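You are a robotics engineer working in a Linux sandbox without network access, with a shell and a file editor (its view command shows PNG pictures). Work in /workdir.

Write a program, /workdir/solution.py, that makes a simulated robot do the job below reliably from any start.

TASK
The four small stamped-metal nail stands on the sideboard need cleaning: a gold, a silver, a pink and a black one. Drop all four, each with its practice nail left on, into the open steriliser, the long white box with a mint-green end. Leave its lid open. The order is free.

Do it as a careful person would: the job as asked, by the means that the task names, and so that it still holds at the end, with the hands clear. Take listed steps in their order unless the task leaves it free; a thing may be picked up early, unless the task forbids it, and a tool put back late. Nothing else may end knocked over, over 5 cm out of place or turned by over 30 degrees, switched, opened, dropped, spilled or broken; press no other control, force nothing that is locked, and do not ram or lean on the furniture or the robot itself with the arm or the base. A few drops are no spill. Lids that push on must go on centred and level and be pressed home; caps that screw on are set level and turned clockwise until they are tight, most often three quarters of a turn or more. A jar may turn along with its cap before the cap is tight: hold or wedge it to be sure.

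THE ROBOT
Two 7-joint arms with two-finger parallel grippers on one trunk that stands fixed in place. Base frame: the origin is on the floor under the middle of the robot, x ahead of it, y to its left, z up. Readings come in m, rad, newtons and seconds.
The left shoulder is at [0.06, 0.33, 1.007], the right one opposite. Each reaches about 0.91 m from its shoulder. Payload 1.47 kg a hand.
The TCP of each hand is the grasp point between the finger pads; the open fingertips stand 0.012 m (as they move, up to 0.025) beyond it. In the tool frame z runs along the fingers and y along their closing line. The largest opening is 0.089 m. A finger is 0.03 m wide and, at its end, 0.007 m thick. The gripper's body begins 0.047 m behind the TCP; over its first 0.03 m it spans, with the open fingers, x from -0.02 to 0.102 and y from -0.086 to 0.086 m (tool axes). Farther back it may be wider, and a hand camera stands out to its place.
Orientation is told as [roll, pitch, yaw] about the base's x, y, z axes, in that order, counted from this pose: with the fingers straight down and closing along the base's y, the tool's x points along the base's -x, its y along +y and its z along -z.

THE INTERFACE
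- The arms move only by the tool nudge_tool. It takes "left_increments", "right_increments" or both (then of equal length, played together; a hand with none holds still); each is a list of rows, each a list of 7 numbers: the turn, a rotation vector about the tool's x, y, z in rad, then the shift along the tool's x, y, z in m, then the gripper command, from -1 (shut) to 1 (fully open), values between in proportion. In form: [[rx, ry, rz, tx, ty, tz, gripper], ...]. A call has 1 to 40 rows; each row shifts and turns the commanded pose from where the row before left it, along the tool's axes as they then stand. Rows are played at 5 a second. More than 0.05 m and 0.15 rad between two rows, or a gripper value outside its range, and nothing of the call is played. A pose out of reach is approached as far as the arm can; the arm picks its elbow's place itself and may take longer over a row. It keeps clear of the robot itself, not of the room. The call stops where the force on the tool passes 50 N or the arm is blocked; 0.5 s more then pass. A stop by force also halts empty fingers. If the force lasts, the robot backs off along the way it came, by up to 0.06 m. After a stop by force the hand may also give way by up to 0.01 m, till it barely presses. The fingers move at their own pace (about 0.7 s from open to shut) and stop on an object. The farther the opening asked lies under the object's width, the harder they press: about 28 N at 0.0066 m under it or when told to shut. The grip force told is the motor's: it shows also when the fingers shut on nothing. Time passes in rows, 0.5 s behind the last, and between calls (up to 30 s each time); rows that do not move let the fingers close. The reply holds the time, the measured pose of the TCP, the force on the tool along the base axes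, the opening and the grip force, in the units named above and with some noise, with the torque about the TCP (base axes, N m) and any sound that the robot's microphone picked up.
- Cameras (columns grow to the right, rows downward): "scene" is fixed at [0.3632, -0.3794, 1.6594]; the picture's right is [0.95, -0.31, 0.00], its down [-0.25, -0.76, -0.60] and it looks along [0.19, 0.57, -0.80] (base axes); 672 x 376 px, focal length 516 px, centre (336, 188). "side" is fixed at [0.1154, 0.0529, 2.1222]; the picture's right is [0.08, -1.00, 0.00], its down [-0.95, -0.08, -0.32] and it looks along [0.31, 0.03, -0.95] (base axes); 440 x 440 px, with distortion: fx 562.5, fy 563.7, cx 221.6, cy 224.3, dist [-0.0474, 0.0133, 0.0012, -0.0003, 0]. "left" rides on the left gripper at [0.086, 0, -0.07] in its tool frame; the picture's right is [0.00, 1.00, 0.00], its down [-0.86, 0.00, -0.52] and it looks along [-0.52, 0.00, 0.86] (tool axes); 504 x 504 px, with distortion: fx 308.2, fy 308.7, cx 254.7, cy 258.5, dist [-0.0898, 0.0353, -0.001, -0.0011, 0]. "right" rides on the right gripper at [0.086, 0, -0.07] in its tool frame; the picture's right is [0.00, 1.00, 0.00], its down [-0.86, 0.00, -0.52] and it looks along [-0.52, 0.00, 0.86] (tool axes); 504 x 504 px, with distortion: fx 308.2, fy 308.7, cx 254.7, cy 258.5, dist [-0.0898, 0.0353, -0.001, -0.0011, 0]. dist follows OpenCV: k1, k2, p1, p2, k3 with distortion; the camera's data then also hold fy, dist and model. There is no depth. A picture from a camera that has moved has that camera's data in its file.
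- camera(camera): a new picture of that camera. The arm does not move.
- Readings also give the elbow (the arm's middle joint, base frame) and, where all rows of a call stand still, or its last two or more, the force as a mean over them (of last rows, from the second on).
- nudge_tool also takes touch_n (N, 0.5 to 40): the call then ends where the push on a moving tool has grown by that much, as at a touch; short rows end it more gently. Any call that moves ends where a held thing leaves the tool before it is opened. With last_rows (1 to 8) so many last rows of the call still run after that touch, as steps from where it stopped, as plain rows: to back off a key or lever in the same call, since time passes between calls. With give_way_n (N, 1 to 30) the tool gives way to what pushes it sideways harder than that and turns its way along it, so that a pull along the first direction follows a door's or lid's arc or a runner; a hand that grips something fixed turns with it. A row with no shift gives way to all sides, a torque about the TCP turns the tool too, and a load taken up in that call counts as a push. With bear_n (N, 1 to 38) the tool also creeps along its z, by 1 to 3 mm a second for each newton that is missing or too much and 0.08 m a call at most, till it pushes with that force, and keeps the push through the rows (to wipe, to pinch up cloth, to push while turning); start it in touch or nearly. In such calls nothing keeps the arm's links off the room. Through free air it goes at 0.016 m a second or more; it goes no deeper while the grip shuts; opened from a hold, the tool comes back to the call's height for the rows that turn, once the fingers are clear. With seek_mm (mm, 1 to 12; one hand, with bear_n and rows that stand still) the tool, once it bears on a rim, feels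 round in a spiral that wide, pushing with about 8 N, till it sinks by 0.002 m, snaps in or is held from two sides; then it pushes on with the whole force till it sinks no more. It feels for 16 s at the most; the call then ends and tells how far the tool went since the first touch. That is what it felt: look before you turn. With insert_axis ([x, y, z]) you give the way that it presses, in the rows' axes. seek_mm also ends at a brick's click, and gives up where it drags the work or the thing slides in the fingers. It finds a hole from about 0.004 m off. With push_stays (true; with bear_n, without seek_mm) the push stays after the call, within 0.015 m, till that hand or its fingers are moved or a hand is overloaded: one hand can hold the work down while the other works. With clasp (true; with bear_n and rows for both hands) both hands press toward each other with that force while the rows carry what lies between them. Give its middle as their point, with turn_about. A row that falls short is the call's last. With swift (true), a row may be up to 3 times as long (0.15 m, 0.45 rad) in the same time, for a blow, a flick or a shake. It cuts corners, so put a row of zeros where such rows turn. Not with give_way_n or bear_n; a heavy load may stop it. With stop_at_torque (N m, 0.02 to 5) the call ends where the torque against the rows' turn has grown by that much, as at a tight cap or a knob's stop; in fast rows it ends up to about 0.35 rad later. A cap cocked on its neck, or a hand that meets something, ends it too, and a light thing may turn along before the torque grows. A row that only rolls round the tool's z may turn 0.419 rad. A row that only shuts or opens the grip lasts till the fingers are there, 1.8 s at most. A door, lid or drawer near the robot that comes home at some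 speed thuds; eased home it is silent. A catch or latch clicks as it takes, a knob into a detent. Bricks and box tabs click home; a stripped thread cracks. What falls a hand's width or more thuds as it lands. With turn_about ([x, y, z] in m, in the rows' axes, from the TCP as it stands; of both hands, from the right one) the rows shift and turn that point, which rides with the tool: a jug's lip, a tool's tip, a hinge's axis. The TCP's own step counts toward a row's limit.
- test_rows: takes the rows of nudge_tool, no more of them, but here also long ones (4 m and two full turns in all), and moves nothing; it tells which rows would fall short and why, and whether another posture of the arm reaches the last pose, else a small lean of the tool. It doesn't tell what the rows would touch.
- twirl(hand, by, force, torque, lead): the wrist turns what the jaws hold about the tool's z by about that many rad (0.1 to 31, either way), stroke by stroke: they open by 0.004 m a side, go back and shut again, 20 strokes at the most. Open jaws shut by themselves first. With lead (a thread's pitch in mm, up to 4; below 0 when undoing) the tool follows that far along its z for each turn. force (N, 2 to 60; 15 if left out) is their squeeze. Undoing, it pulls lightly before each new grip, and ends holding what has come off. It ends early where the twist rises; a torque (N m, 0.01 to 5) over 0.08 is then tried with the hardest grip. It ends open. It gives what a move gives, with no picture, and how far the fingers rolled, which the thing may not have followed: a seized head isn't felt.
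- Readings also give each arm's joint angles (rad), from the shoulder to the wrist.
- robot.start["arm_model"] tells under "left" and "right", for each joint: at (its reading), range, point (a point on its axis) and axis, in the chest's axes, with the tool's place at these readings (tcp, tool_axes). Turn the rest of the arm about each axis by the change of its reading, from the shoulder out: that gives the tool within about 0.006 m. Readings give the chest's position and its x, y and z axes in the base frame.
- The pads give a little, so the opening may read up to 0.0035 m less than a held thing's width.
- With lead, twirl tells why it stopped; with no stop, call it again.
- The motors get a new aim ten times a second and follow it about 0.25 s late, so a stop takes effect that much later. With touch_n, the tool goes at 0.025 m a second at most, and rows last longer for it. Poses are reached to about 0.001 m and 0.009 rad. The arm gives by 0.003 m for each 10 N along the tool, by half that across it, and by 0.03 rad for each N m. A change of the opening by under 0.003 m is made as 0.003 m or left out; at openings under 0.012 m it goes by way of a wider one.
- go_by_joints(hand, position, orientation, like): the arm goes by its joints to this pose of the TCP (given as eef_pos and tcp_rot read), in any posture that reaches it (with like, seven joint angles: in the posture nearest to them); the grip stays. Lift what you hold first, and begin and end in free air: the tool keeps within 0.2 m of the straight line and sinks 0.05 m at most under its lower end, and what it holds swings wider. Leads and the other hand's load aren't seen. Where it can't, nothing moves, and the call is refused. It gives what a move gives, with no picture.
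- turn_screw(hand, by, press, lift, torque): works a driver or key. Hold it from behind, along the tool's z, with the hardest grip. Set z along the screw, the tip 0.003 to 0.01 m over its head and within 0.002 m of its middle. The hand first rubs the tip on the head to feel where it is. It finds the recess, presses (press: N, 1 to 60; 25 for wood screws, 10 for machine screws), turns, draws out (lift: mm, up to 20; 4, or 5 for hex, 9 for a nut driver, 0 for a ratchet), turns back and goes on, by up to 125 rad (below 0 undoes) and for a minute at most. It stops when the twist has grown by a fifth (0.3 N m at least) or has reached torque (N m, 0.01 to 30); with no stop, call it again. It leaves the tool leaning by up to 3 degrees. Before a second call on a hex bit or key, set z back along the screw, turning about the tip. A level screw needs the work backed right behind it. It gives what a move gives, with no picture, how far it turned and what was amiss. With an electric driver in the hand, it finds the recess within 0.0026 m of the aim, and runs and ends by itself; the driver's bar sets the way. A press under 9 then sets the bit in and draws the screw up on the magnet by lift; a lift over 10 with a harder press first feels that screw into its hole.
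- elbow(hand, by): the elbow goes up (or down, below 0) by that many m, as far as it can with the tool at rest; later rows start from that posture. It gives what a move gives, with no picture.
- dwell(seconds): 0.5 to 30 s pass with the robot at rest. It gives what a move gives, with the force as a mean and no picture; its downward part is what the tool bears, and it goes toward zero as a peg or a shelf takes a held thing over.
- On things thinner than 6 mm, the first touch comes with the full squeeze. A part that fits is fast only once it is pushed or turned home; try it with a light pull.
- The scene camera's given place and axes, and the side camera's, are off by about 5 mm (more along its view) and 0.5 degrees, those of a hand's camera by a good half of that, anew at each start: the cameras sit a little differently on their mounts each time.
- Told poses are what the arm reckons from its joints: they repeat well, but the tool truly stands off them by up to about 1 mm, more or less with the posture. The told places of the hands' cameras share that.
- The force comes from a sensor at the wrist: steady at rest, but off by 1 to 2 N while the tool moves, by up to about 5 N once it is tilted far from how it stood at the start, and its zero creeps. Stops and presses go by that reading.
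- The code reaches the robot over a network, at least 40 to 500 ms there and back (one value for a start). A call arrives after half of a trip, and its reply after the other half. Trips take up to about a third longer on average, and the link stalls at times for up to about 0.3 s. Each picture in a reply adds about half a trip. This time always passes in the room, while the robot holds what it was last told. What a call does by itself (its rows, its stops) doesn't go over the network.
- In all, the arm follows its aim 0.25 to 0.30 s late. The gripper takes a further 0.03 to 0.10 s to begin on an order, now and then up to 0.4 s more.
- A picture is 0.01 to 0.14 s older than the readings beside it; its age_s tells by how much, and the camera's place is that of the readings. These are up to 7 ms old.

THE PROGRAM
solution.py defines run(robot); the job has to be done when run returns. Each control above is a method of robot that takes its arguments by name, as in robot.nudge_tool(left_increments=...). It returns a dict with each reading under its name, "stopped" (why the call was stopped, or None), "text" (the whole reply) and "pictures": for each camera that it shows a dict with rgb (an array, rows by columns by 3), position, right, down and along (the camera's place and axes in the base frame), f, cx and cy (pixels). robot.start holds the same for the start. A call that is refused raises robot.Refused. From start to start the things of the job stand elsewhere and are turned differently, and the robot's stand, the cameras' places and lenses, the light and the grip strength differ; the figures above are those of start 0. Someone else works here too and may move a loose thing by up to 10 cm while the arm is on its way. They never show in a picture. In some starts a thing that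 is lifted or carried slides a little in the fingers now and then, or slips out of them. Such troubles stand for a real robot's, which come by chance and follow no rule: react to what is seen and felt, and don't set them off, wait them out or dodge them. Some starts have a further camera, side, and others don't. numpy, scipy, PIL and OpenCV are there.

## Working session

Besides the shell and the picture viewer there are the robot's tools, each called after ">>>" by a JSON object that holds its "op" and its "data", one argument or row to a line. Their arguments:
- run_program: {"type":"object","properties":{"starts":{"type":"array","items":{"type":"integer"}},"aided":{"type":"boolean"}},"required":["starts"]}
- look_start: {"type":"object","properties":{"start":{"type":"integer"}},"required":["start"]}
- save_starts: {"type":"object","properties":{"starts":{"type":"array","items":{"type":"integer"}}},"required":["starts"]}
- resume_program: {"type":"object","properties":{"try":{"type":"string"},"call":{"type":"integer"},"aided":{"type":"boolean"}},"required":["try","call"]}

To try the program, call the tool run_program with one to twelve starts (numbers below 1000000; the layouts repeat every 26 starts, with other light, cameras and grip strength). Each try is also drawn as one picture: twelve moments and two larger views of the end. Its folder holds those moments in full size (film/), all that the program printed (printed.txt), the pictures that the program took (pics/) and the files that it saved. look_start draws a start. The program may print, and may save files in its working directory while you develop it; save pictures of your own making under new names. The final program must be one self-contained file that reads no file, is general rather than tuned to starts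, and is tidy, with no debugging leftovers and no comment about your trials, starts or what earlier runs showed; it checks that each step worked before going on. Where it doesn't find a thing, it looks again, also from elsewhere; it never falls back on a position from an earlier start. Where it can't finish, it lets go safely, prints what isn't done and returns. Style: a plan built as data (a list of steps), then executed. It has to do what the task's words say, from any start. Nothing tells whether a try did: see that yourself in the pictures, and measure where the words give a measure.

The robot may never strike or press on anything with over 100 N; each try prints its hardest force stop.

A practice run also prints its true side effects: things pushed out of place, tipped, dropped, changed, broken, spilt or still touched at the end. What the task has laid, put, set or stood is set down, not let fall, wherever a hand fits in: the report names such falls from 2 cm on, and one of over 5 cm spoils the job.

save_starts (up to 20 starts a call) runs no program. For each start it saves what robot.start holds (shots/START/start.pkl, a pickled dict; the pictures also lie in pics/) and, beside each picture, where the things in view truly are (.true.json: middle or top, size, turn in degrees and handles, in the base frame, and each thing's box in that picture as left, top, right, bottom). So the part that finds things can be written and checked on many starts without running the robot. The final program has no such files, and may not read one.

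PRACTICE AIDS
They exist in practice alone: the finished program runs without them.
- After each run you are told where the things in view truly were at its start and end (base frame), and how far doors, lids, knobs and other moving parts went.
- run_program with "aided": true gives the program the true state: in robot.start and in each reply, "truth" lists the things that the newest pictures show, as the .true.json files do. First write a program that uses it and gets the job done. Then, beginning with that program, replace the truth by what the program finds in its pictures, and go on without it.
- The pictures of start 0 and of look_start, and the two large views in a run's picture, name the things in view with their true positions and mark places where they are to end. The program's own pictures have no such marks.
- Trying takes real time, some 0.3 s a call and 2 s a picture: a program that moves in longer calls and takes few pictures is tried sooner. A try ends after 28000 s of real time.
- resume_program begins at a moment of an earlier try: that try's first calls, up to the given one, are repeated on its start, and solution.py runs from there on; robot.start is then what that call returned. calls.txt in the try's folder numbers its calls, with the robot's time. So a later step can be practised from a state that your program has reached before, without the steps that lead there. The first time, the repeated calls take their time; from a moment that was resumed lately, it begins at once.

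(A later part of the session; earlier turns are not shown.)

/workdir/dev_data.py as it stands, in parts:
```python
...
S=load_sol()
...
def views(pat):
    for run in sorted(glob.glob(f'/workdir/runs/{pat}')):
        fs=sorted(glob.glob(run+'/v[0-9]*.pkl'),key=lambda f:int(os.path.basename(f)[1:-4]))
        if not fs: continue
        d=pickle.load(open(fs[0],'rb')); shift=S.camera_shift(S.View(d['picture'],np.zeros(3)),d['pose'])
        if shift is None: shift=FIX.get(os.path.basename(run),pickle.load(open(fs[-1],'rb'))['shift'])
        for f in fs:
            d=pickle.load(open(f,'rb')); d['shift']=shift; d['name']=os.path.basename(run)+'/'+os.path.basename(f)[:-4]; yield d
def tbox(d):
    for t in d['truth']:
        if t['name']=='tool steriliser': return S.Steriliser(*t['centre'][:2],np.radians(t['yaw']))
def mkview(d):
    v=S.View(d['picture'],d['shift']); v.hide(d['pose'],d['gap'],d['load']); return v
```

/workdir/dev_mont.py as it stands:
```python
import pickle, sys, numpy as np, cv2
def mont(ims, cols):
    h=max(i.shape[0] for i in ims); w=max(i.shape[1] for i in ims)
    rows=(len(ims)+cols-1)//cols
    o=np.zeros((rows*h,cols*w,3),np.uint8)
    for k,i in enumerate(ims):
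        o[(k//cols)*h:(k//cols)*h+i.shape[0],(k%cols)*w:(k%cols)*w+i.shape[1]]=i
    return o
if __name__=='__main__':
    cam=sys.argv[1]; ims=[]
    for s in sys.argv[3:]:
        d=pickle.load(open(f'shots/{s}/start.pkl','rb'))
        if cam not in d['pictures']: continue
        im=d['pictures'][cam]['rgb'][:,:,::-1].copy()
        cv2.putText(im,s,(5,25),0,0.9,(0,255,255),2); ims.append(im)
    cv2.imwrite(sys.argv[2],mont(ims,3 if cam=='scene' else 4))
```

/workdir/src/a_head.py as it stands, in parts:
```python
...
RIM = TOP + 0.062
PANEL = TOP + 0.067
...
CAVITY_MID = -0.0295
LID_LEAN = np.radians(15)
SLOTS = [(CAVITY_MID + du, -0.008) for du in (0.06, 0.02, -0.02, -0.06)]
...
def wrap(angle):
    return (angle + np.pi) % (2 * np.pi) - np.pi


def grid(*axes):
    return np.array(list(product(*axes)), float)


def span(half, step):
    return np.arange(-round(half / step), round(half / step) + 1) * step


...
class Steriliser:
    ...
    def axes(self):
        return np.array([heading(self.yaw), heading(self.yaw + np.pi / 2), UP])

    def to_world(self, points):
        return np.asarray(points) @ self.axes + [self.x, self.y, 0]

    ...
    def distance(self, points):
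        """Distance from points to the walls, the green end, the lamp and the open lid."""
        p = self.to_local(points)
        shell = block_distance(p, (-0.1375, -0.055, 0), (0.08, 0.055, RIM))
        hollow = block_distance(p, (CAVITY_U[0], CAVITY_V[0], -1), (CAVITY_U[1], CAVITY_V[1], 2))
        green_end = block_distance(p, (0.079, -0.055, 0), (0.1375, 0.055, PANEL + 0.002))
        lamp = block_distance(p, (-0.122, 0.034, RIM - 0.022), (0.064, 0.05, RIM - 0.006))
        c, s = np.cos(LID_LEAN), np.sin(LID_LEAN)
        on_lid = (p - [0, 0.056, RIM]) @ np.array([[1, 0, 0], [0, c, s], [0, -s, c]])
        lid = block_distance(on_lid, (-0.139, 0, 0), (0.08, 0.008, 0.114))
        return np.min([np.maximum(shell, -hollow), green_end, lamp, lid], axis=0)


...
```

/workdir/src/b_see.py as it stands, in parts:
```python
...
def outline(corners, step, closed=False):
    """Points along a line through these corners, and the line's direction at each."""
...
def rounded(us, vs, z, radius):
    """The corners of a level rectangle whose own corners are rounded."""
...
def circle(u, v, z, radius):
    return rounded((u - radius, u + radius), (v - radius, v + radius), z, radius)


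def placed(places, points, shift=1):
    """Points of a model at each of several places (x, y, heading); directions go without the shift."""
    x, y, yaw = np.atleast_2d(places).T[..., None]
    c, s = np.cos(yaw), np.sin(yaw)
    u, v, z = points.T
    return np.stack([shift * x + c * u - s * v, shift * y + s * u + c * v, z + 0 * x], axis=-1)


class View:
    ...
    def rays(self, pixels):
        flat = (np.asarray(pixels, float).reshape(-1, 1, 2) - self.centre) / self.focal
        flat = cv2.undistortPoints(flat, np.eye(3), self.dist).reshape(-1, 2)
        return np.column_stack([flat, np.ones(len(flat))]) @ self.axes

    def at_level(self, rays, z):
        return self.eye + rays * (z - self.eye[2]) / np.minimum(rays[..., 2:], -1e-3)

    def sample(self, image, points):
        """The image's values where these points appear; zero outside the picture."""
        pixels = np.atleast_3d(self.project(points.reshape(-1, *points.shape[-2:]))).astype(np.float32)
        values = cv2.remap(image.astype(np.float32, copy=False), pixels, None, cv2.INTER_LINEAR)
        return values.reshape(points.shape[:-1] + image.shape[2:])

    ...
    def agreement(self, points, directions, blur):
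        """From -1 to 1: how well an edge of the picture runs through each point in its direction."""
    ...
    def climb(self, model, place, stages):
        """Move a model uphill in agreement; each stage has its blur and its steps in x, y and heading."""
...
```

View /workdir/view/a.png

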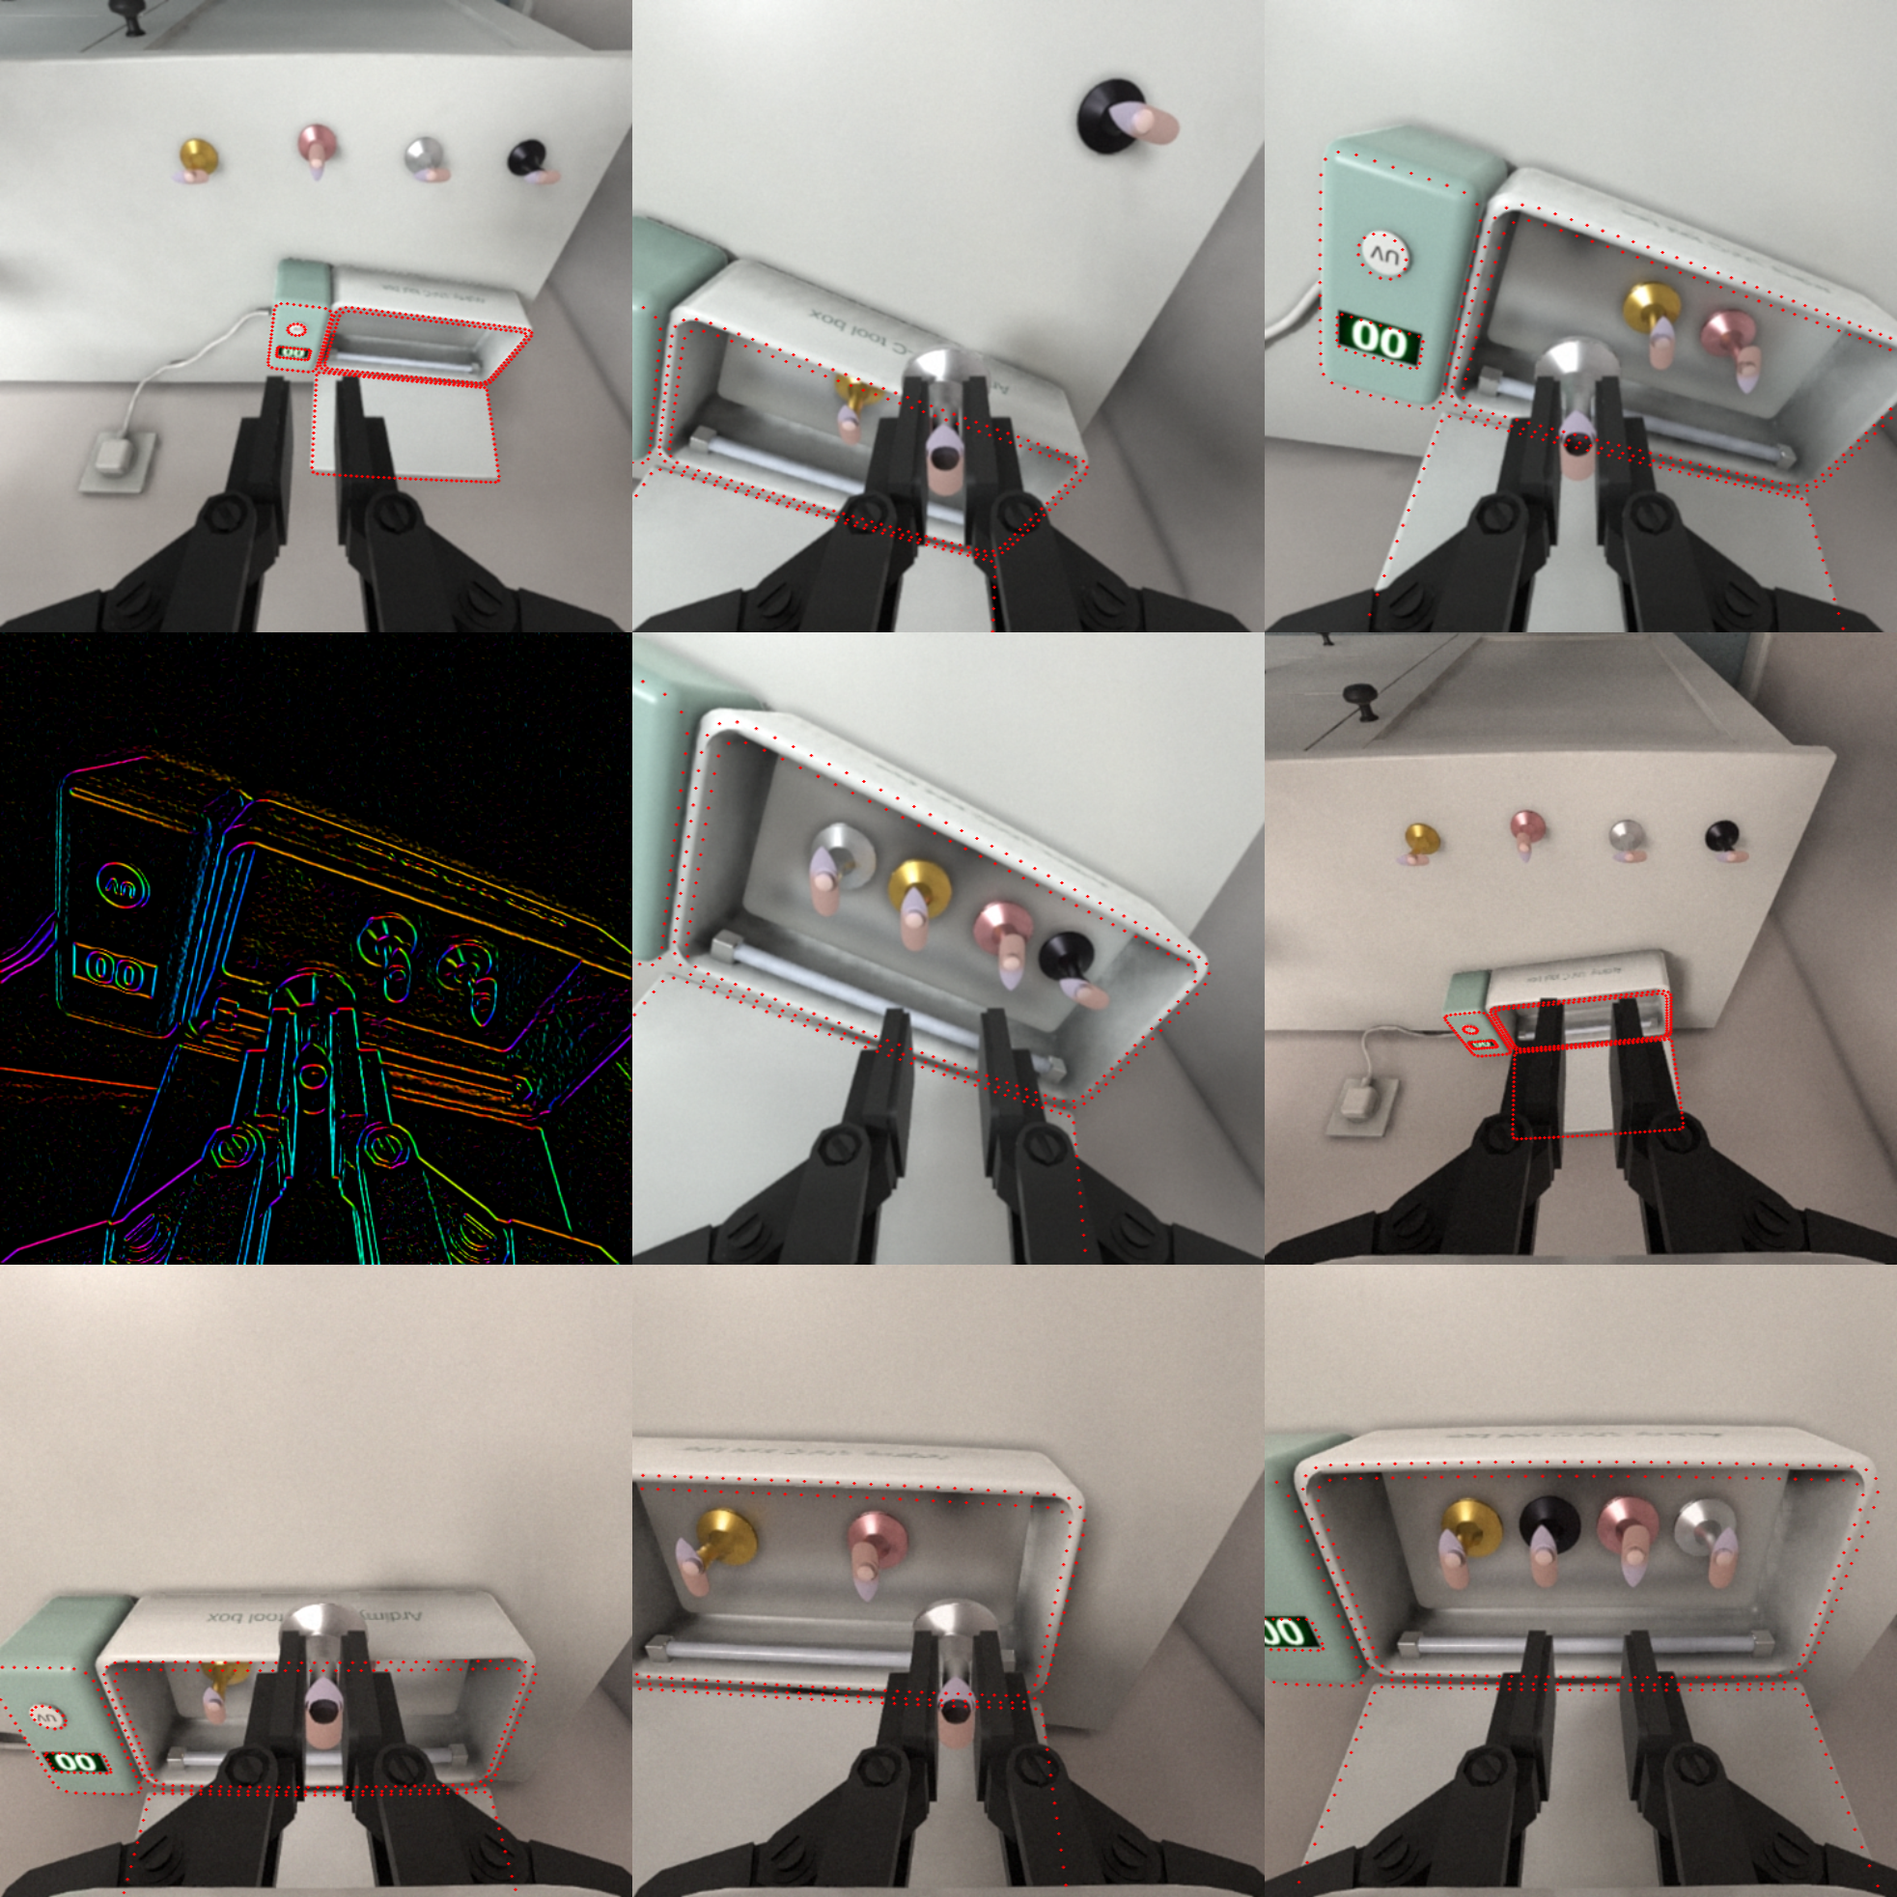

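```bash
cd /workdir; cat > /tmp/t5.py <<'E'
import sys; sys.path.insert(0,'/workdir')
from dev_data import *
from dev_mont import mont
R,P=S.RIM,S.PANEL
def lid(u,t,n=0.0): return [u,0.056+t*np.sin(S.LID_LEAN)-n*np.cos(S.LID_LEAN),R+t*np.cos(S.LID_LEAN)]
model=np.vstack([S.outline(S.rounded((-0.131,0.073),(-0.051,0.047),R,0.008),0.006,True),
 S.outline([lid(-0.137,0),lid(-0.137,0.112),lid(0.079,0.112),lid(0.079,0)],0.006),
 S.outline([[0.093,0.010,P],[0.128,0.010,P],[0.128,0.028,P],[0.093,0.028,P]],0.003,True),
 S.outline(S.circle(0.112,-0.021,P+0.001,0.009),0.003,True)])
# sections: name, fixed axis, offsets, z range, along range
secs={'front':(1,(-0.062,-0.040),(0.796,0.872),(-0.11,0.05)),'back':(1,(0.030,0.095),(0.80,0.98),(-0.11,0.05)),
 'left':(0,(-0.142,-0.120),(0.796,0.872),(-0.035,0.03)),'right':(0,(0.06,0.142),(0.796,0.872),(-0.035,0.03))}
acc={k:0 for k in secs}; errs=[]
for d in views('00[67]*'):
    n=int(d['name'][-2:]); b=tbox(d)
    if b is None or (n>2 and n%5 in (3,4) and n<23): continue
    v=mkview(d); p0=np.array([b.x,b.y,b.yaw])
    p=v.climb(model,p0,[(2.0,(0.001,0.001,0.008)),(0.8,(0.0004,0.0004,0.003))]); errs.append([*((p-p0)[:2]@b.axes[:2,:2].T*1000),np.degrees(p[2]-p0[2])])
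    b=S.Steriliser(*p)
    for k,(ax,o,z,al) in secs.items():
        O,Z,A=np.meshgrid(np.arange(*o,0.0005),np.arange(*z,0.0005 if k!='back' else 0.001),np.linspace(*al,12),indexing='ij')
        pts=np.stack([O,A,Z] if ax==0 else [A,O,Z],-1); t=np.zeros_like(pts); t[...,1-ax]=0.005
        w=b.to_world(pts).reshape(-1,12*pts.shape[1],3)
        acc[k]=acc[k]+v.agreement(w,(t@b.axes).reshape(w.shape),0.8).reshape(pts.shape[:3]).mean(2)
errs=np.array(errs); print(len(errs),errs.mean(0).round(2),errs.std(0).round(2),np.abs(errs).max(0).round(2))
from scipy.ndimage import maximum_filter
for k,(ax,o,z,al) in secs.items():
    a=acc[k]/len(errs); idx=np.argwhere((a==maximum_filter(a,(5,13)))&(a>0.1)); idx=sorted(idx,key=lambda i:-a[tuple(i)])[:9]
    print(k,[(round(o[0]+i*0.0005,4),round(z[0]+j*(0.0005 if k!='back' else 0.001),4),round(float(a[i,j]),2)) for i,j in idx])
E
time python /tmp/t5.py
```

```text
120 [ 0.67 -1.3   0.28] [1.73 1.8  0.44] [6.19 6.43 1.55]
front [(np.float64(-0.051), np.float64(0.862), 0.42), (np.float64(-0.055), np.float64(0.8015), 0.33), (np.float64(-0.0575), np.float64(0.8165), 0.31), (np.float64(-0.0485), np.float64(0.8525), 0.26), (np.float64(-0.0595), np.float64(0.808), 0.18), (np.float64(-0.0565), np.float64(0.8365), 0.16), (np.float64(-0.057), np.float64(0.868), 0.15), (np.float64(-0.041), np.float64(0.8225), 0.15), (np.float64(-0.049), np.float64(0.796), 0.15)]
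back [(np.float64(0.0355), np.float64(0.849), 0.28), (np.float64(0.0415), np.float64(0.853), 0.25), (np.float64(0.04), np.float64(0.817), 0.23), (np.float64(0.0475), np.float64(0.864), 0.22), (np.float64(0.0605), np.float64(0.831), 0.2), (np.float64(0.0365), np.float64(0.875), 0.2), (np.float64(0.063), np.float64(0.854), 0.19), (np.float64(0.05), np.float64(0.843), 0.19), (np.float64(0.0655), np.float64(0.852), 0.19)]
left [(np.float64(-0.138), np.float64(0.8585), 0.24), (np.float64(-0.131), np.float64(0.8615), 0.24), (np.float64(-0.1415), np.float64(0.8465), 0.15), (np.float64(-0.129), np.float64(0.8705), 0.13), (np.float64(-0.1265), np.float64(0.8145), 0.13), (np.float64(-0.129), np.float64(0.809), 0.12), (np.float64(-0.1325), np.float64(0.802), 0.1)]
right [(np.float64(0.077), np.float64(0.863), 0.33), (np.float64(0.074), np.float64(0.8605), 0.27), (np.float64(0.077), np.float64(0.8565), 0.25), (np.float64(0.0925), np.float64(0.8435), 0.23), (np.float64(0.084), np.float64(0.8475), 0.23), (np.float64(0.0875), np.float64(0.843), 0.23), (np.float64(0.091), np.float64(0.8455), 0.23), (np.float64(0.0675), np.float64(0.8175), 0.18), (np.float64(0.071), np.float64(0.8115), 0.17)]
real	0m31.603s
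user	0m44.082s
sys	0m2.682s
```

```bash
cd /workdir; cat > src/b_find.py <<'E'
# ---------------------------------------------------------------- finding the things

def on_lid(u, up):
    return u, HINGE_V + up * np.sin(LID_LEAN), RIM + up * np.cos(LID_LEAN)


# The steriliser's edges: its opening, the rim's two ends, the lamp, the lid, the display and the button.
STERILISER_EDGES = np.vstack([
    outline(rounded((-0.131, 0.074), (-0.051, 0.047), RIM, 0.008), 0.006, closed=True),
    outline([(-0.1375, -0.04, RIM - 0.003), (-0.1375, 0.04, RIM - 0.003)], 0.006),
    outline([(0.077, -0.04, RIM), (0.077, 0.04, RIM)], 0.006),
    outline([(-0.11, 0.0355, RIM - 0.013), (0.05, 0.0355, RIM - 0.013)], 0.012),
    outline([on_lid(-0.137, 0), on_lid(-0.137, 0.112), on_lid(0.079, 0.112), on_lid(0.079, 0)], 0.008),
    outline(rounded((0.093, 0.128), (0.010, 0.028), PANEL, 0.0005), 0.003, closed=True),
    outline(circle(0.112, -0.021, PANEL + 0.001, 0.009), 0.003, closed=True)])
MINT_SPOTS = grid([0.090, 0.110, 0.130], [-0.042, -0.002, 0.041], [PANEL])
WHITE_SPOTS = np.vstack([grid([-0.12, -0.03, 0.06], [-0.053, 0.0, 0.05], [RIM]), [[0.112, -0.021, PANEL]]])


def find_steriliser(view, known, debug=None):
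    """Fit the steriliser's edges, from its last known place and from around its green end."""
    def colours_fit(places):
        seen = view.sample(view.free, placed(places, MINT_SPOTS))
        mint = view.sample(view.mint, placed(places, MINT_SPOTS))
        return (2 * mint - seen).mean(axis=1) - view.sample(view.mint, placed(places, WHITE_SPOTS)).mean(axis=1)

    seeds = [] if known is None else [np.array([known.x, known.y, known.yaw])]
    mint = view.at_level(view.rays(np.argwhere(view.mint)[::5, ::-1]), PANEL - 0.015) if view.mint.any() else []
    mint = [point for point in mint if point[0] > 0.30 and np.linalg.norm(point - view.eye) < 0.9]
    if len(mint) > 30:
        places = grid(span(0.048, 0.008), span(0.048, 0.008), np.radians(np.arange(-180, 180, 3)))
        places[:, :2] += np.median(mint, axis=0)[:2] - 0.11 * np.column_stack([np.cos(places[:, 2]), np.sin(places[:, 2])])
        places = places[np.argsort(-colours_fit(places))[:6000]]
        merit = view.fit(STERILISER_EDGES[::2], places, 4.0).mean(axis=1) + 0.03 * colours_fit(places)
        seeds += list(places[np.argsort(-merit)[:6]])
    if not seeds:
        return None
    places = np.array([view.climb(STERILISER_EDGES, seed, [(4.0, (0.003, 0.003, 0.02))]) for seed in seeds] + seeds[:1])
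    near = grid(span(0.006, 0.0015), span(0.006, 0.0015), span(0.03, 0.01))
    places = np.array([place + near[view.fit(STERILISER_EDGES, place + near, 1.5).sum(axis=1).argmax()] for place in places])
    places = np.array([view.climb(STERILISER_EDGES, place, [(0.8, (0.0005, 0.0005, 0.004))]) for place in places])
    agreement = view.fit(STERILISER_EDGES, places, 0.8).mean(axis=1)
    best = np.argmax(agreement)
    in_sight = view.sample(view.free, placed(places[best], STERILISER_EDGES[:, 0])).mean()
    if debug is not None: debug.update(place=places[best],agree=agreement[best]/max(in_sight,1e-3),sight=in_sight,col=colours_fit(places[best])[0],best=best)
    if in_sight < 0.35 or agreement[best] < 0.2 * in_sight:
        return None
    return Steriliser(*places[best, :2], wrap(places[best, 2]))
E
sed -i 's/^LID_LEAN = np.radians(15)/HINGE_V = 0.056\nLID_LEAN = np.radians(15)/; s/(p - \[0, 0.056, RIM\])/(p - [0, HINGE_V, RIM])/; s/on_lid = (p/by_lid = (p/; s/block_distance(on_lid/block_distance(by_lid/' src/a_head.py
cat > dev_box.py <<'E'
import sys,time
from dev_data import *
from multiprocessing import Pool
cv2.setNumThreads(1)
def one(a):
    d,b=a; v=mkview(d); dbg={}; t=time.time()
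    hint=None if sys.argv[2]=='none' else S.Steriliser(b.x+0.002,b.y-0.002,b.yaw) if sys.argv[2]=='true' else S.Steriliser(b.x+np.random.uniform(-.07,.07),b.y+np.random.uniform(-.07,.07),b.yaw)
    r=S.find_steriliser(v,hint,dbg); t=time.time()-t
    if not dbg: return d['name'],None,None,None,t
    e=dbg['place']-[b.x,b.y,b.yaw]; e=np.array([*(e[:2]@b.axes[:2,:2].T*1000),np.degrees(S.wrap(e[2]))])
    return d['name'],r is not None,e,dbg,t
jobs=[];b=None
for d in views(sys.argv[1]):
    b=tbox(d) or b; jobs.append((d,b))
res=Pool(8).map(one,jobs)
good=[r for r in res if r[1]]; E=np.array([r[2] for r in good]); print(len(res),'accepted',len(good),'mean',E.mean(0).round(2),'sd',E.std(0).round(2),'time',np.mean([r[4] for r in res]).round(2))
for n,ok,e,g,t in res:
    if g is None: continue
    wrong=np.abs(e[:2]).max()>4.5 or abs(e[2])>1.6
    if (ok and wrong) or (not ok and g['sight']>0.3) or len(sys.argv)>3 or (ok and g['agree']<0.27): print(n,ok,'WRONG' if wrong else '',e.round(1),f"agree {g['agree']:.2f} sight {g['sight']:.2f} col {g['col']:.2f} seed {g['best']}")
E
nproc; export OMP_NUM_THREADS=1 OPENBLAS_NUM_THREADS=1; time python dev_box.py '00[67]*' none
```

```text
2
184 accepted 106 mean [ 1.21 -1.34  0.33] sd [1.55 1.81 0.41] time 2.13
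006_start0/v02 True  [-1.3 -1.3  0.9] agree 0.27 sight 0.94 col 0.56 seed 0
007_start15/v03 False WRONG [  7.  -29.6  -1.2] agree 0.17 sight 0.31 col 0.34 seed 0
007_start18/v01 True WRONG [-5.8  4.8  0. ] agree 0.23 sight 1.00 col 0.33 seed 5
007_start18/v02 True WRONG [-5.9  5.8  0.5] agree 0.28 sight 0.59 col 0.33 seed 1
007_start19/v01 True  [ 4.3 -2.1  0.4] agree 0.26 sight 1.00 col 1.00 seed 4
007_start19/v02 True WRONG [ 4.7 -2.2  0.4] agree 0.27 sight 0.82 col 1.00 seed 5
007_start19/v03 False WRONG [-0.7  4.3 -2.1] agree 0.22 sight 0.34 col 0.60 seed 1
007_start19/v04 False WRONG [202.5 -66.9 119.3] agree 0.06 sight 0.39 col 0.46 seed 0
007_start19/v06 True  [ 1.6  0.5 -0.1] agree 0.27 sight 0.65 col 1.00 seed 4
007_start19/v14 False WRONG [  51.5 -153.2   90.3] agree 0.07 sight 0.39 col -0.11 seed 1
007_start2/v03 False WRONG [  85.6 -143.2   62.5] agree 0.09 sight 0.48 col 0.68 seed 1
007_start2/v04 False WRONG [ 177.5 -175.6   92.5] agree 0.08 sight 0.42 col 0.22 seed 2
007_start2/v08 False WRONG [  8.2 -69.9   7.4] agree 0.17 sight 0.35 col 0.35 seed 3
007_start4/v03 False WRONG [ 154.5 -147.2   99.8] agree 0.09 sight 0.66 col 0.79 seed 3
007_start4/v04 False WRONG [ 206.7 -168.6   83.2] agree 0.06 sight 0.44 col -0.22 seed 5
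007_start4/v05 False  [ 2.2 -3.   0.2] agree 0.37 sight 0.35 col 0.08 seed 2
007_start4/v08 True WRONG [ 1.1 -4.5  1.4] agree 0.25 sight 0.40 col 0.78 seed 1
007_start4/v10 False  [ 2.3 -3.   0.2] agree 0.37 sight 0.34 col 0.11 seed 0
007_start4/v15 False  [ 2.5 -3.1  0.2] agree 0.37 sight 0.34 col 0.00 seed 2
007_start4/v20 False  [ 2.2 -3.   0.3] agree 0.36 sight 0.35 col 0.00 seed 1
007_start5/v01 True WRONG [ 2.7 -5.7  1. ] agree 0.30 sight 1.00 col 0.84 seed 3
007_start5/v02 True WRONG [ 2.3 -6.6  1.5] agree 0.29 sight 0.59 col 0.83 seed 1
007_start5/v05 True  [ 1.9 -4.1  1.2] agree 0.27 sight 0.58 col 0.78 seed 3
007_start5/v10 True  [ 1.9 -3.9  1.1] agree 0.26 sight 0.58 col 0.78 seed 0
007_start5/v20 True  [ 1.6 -3.5  1.1] agree 0.26 sight 0.57 col 0.89 seed 3
real	0m55.649s
user	1m36.099s
sys	0m11.644s
```

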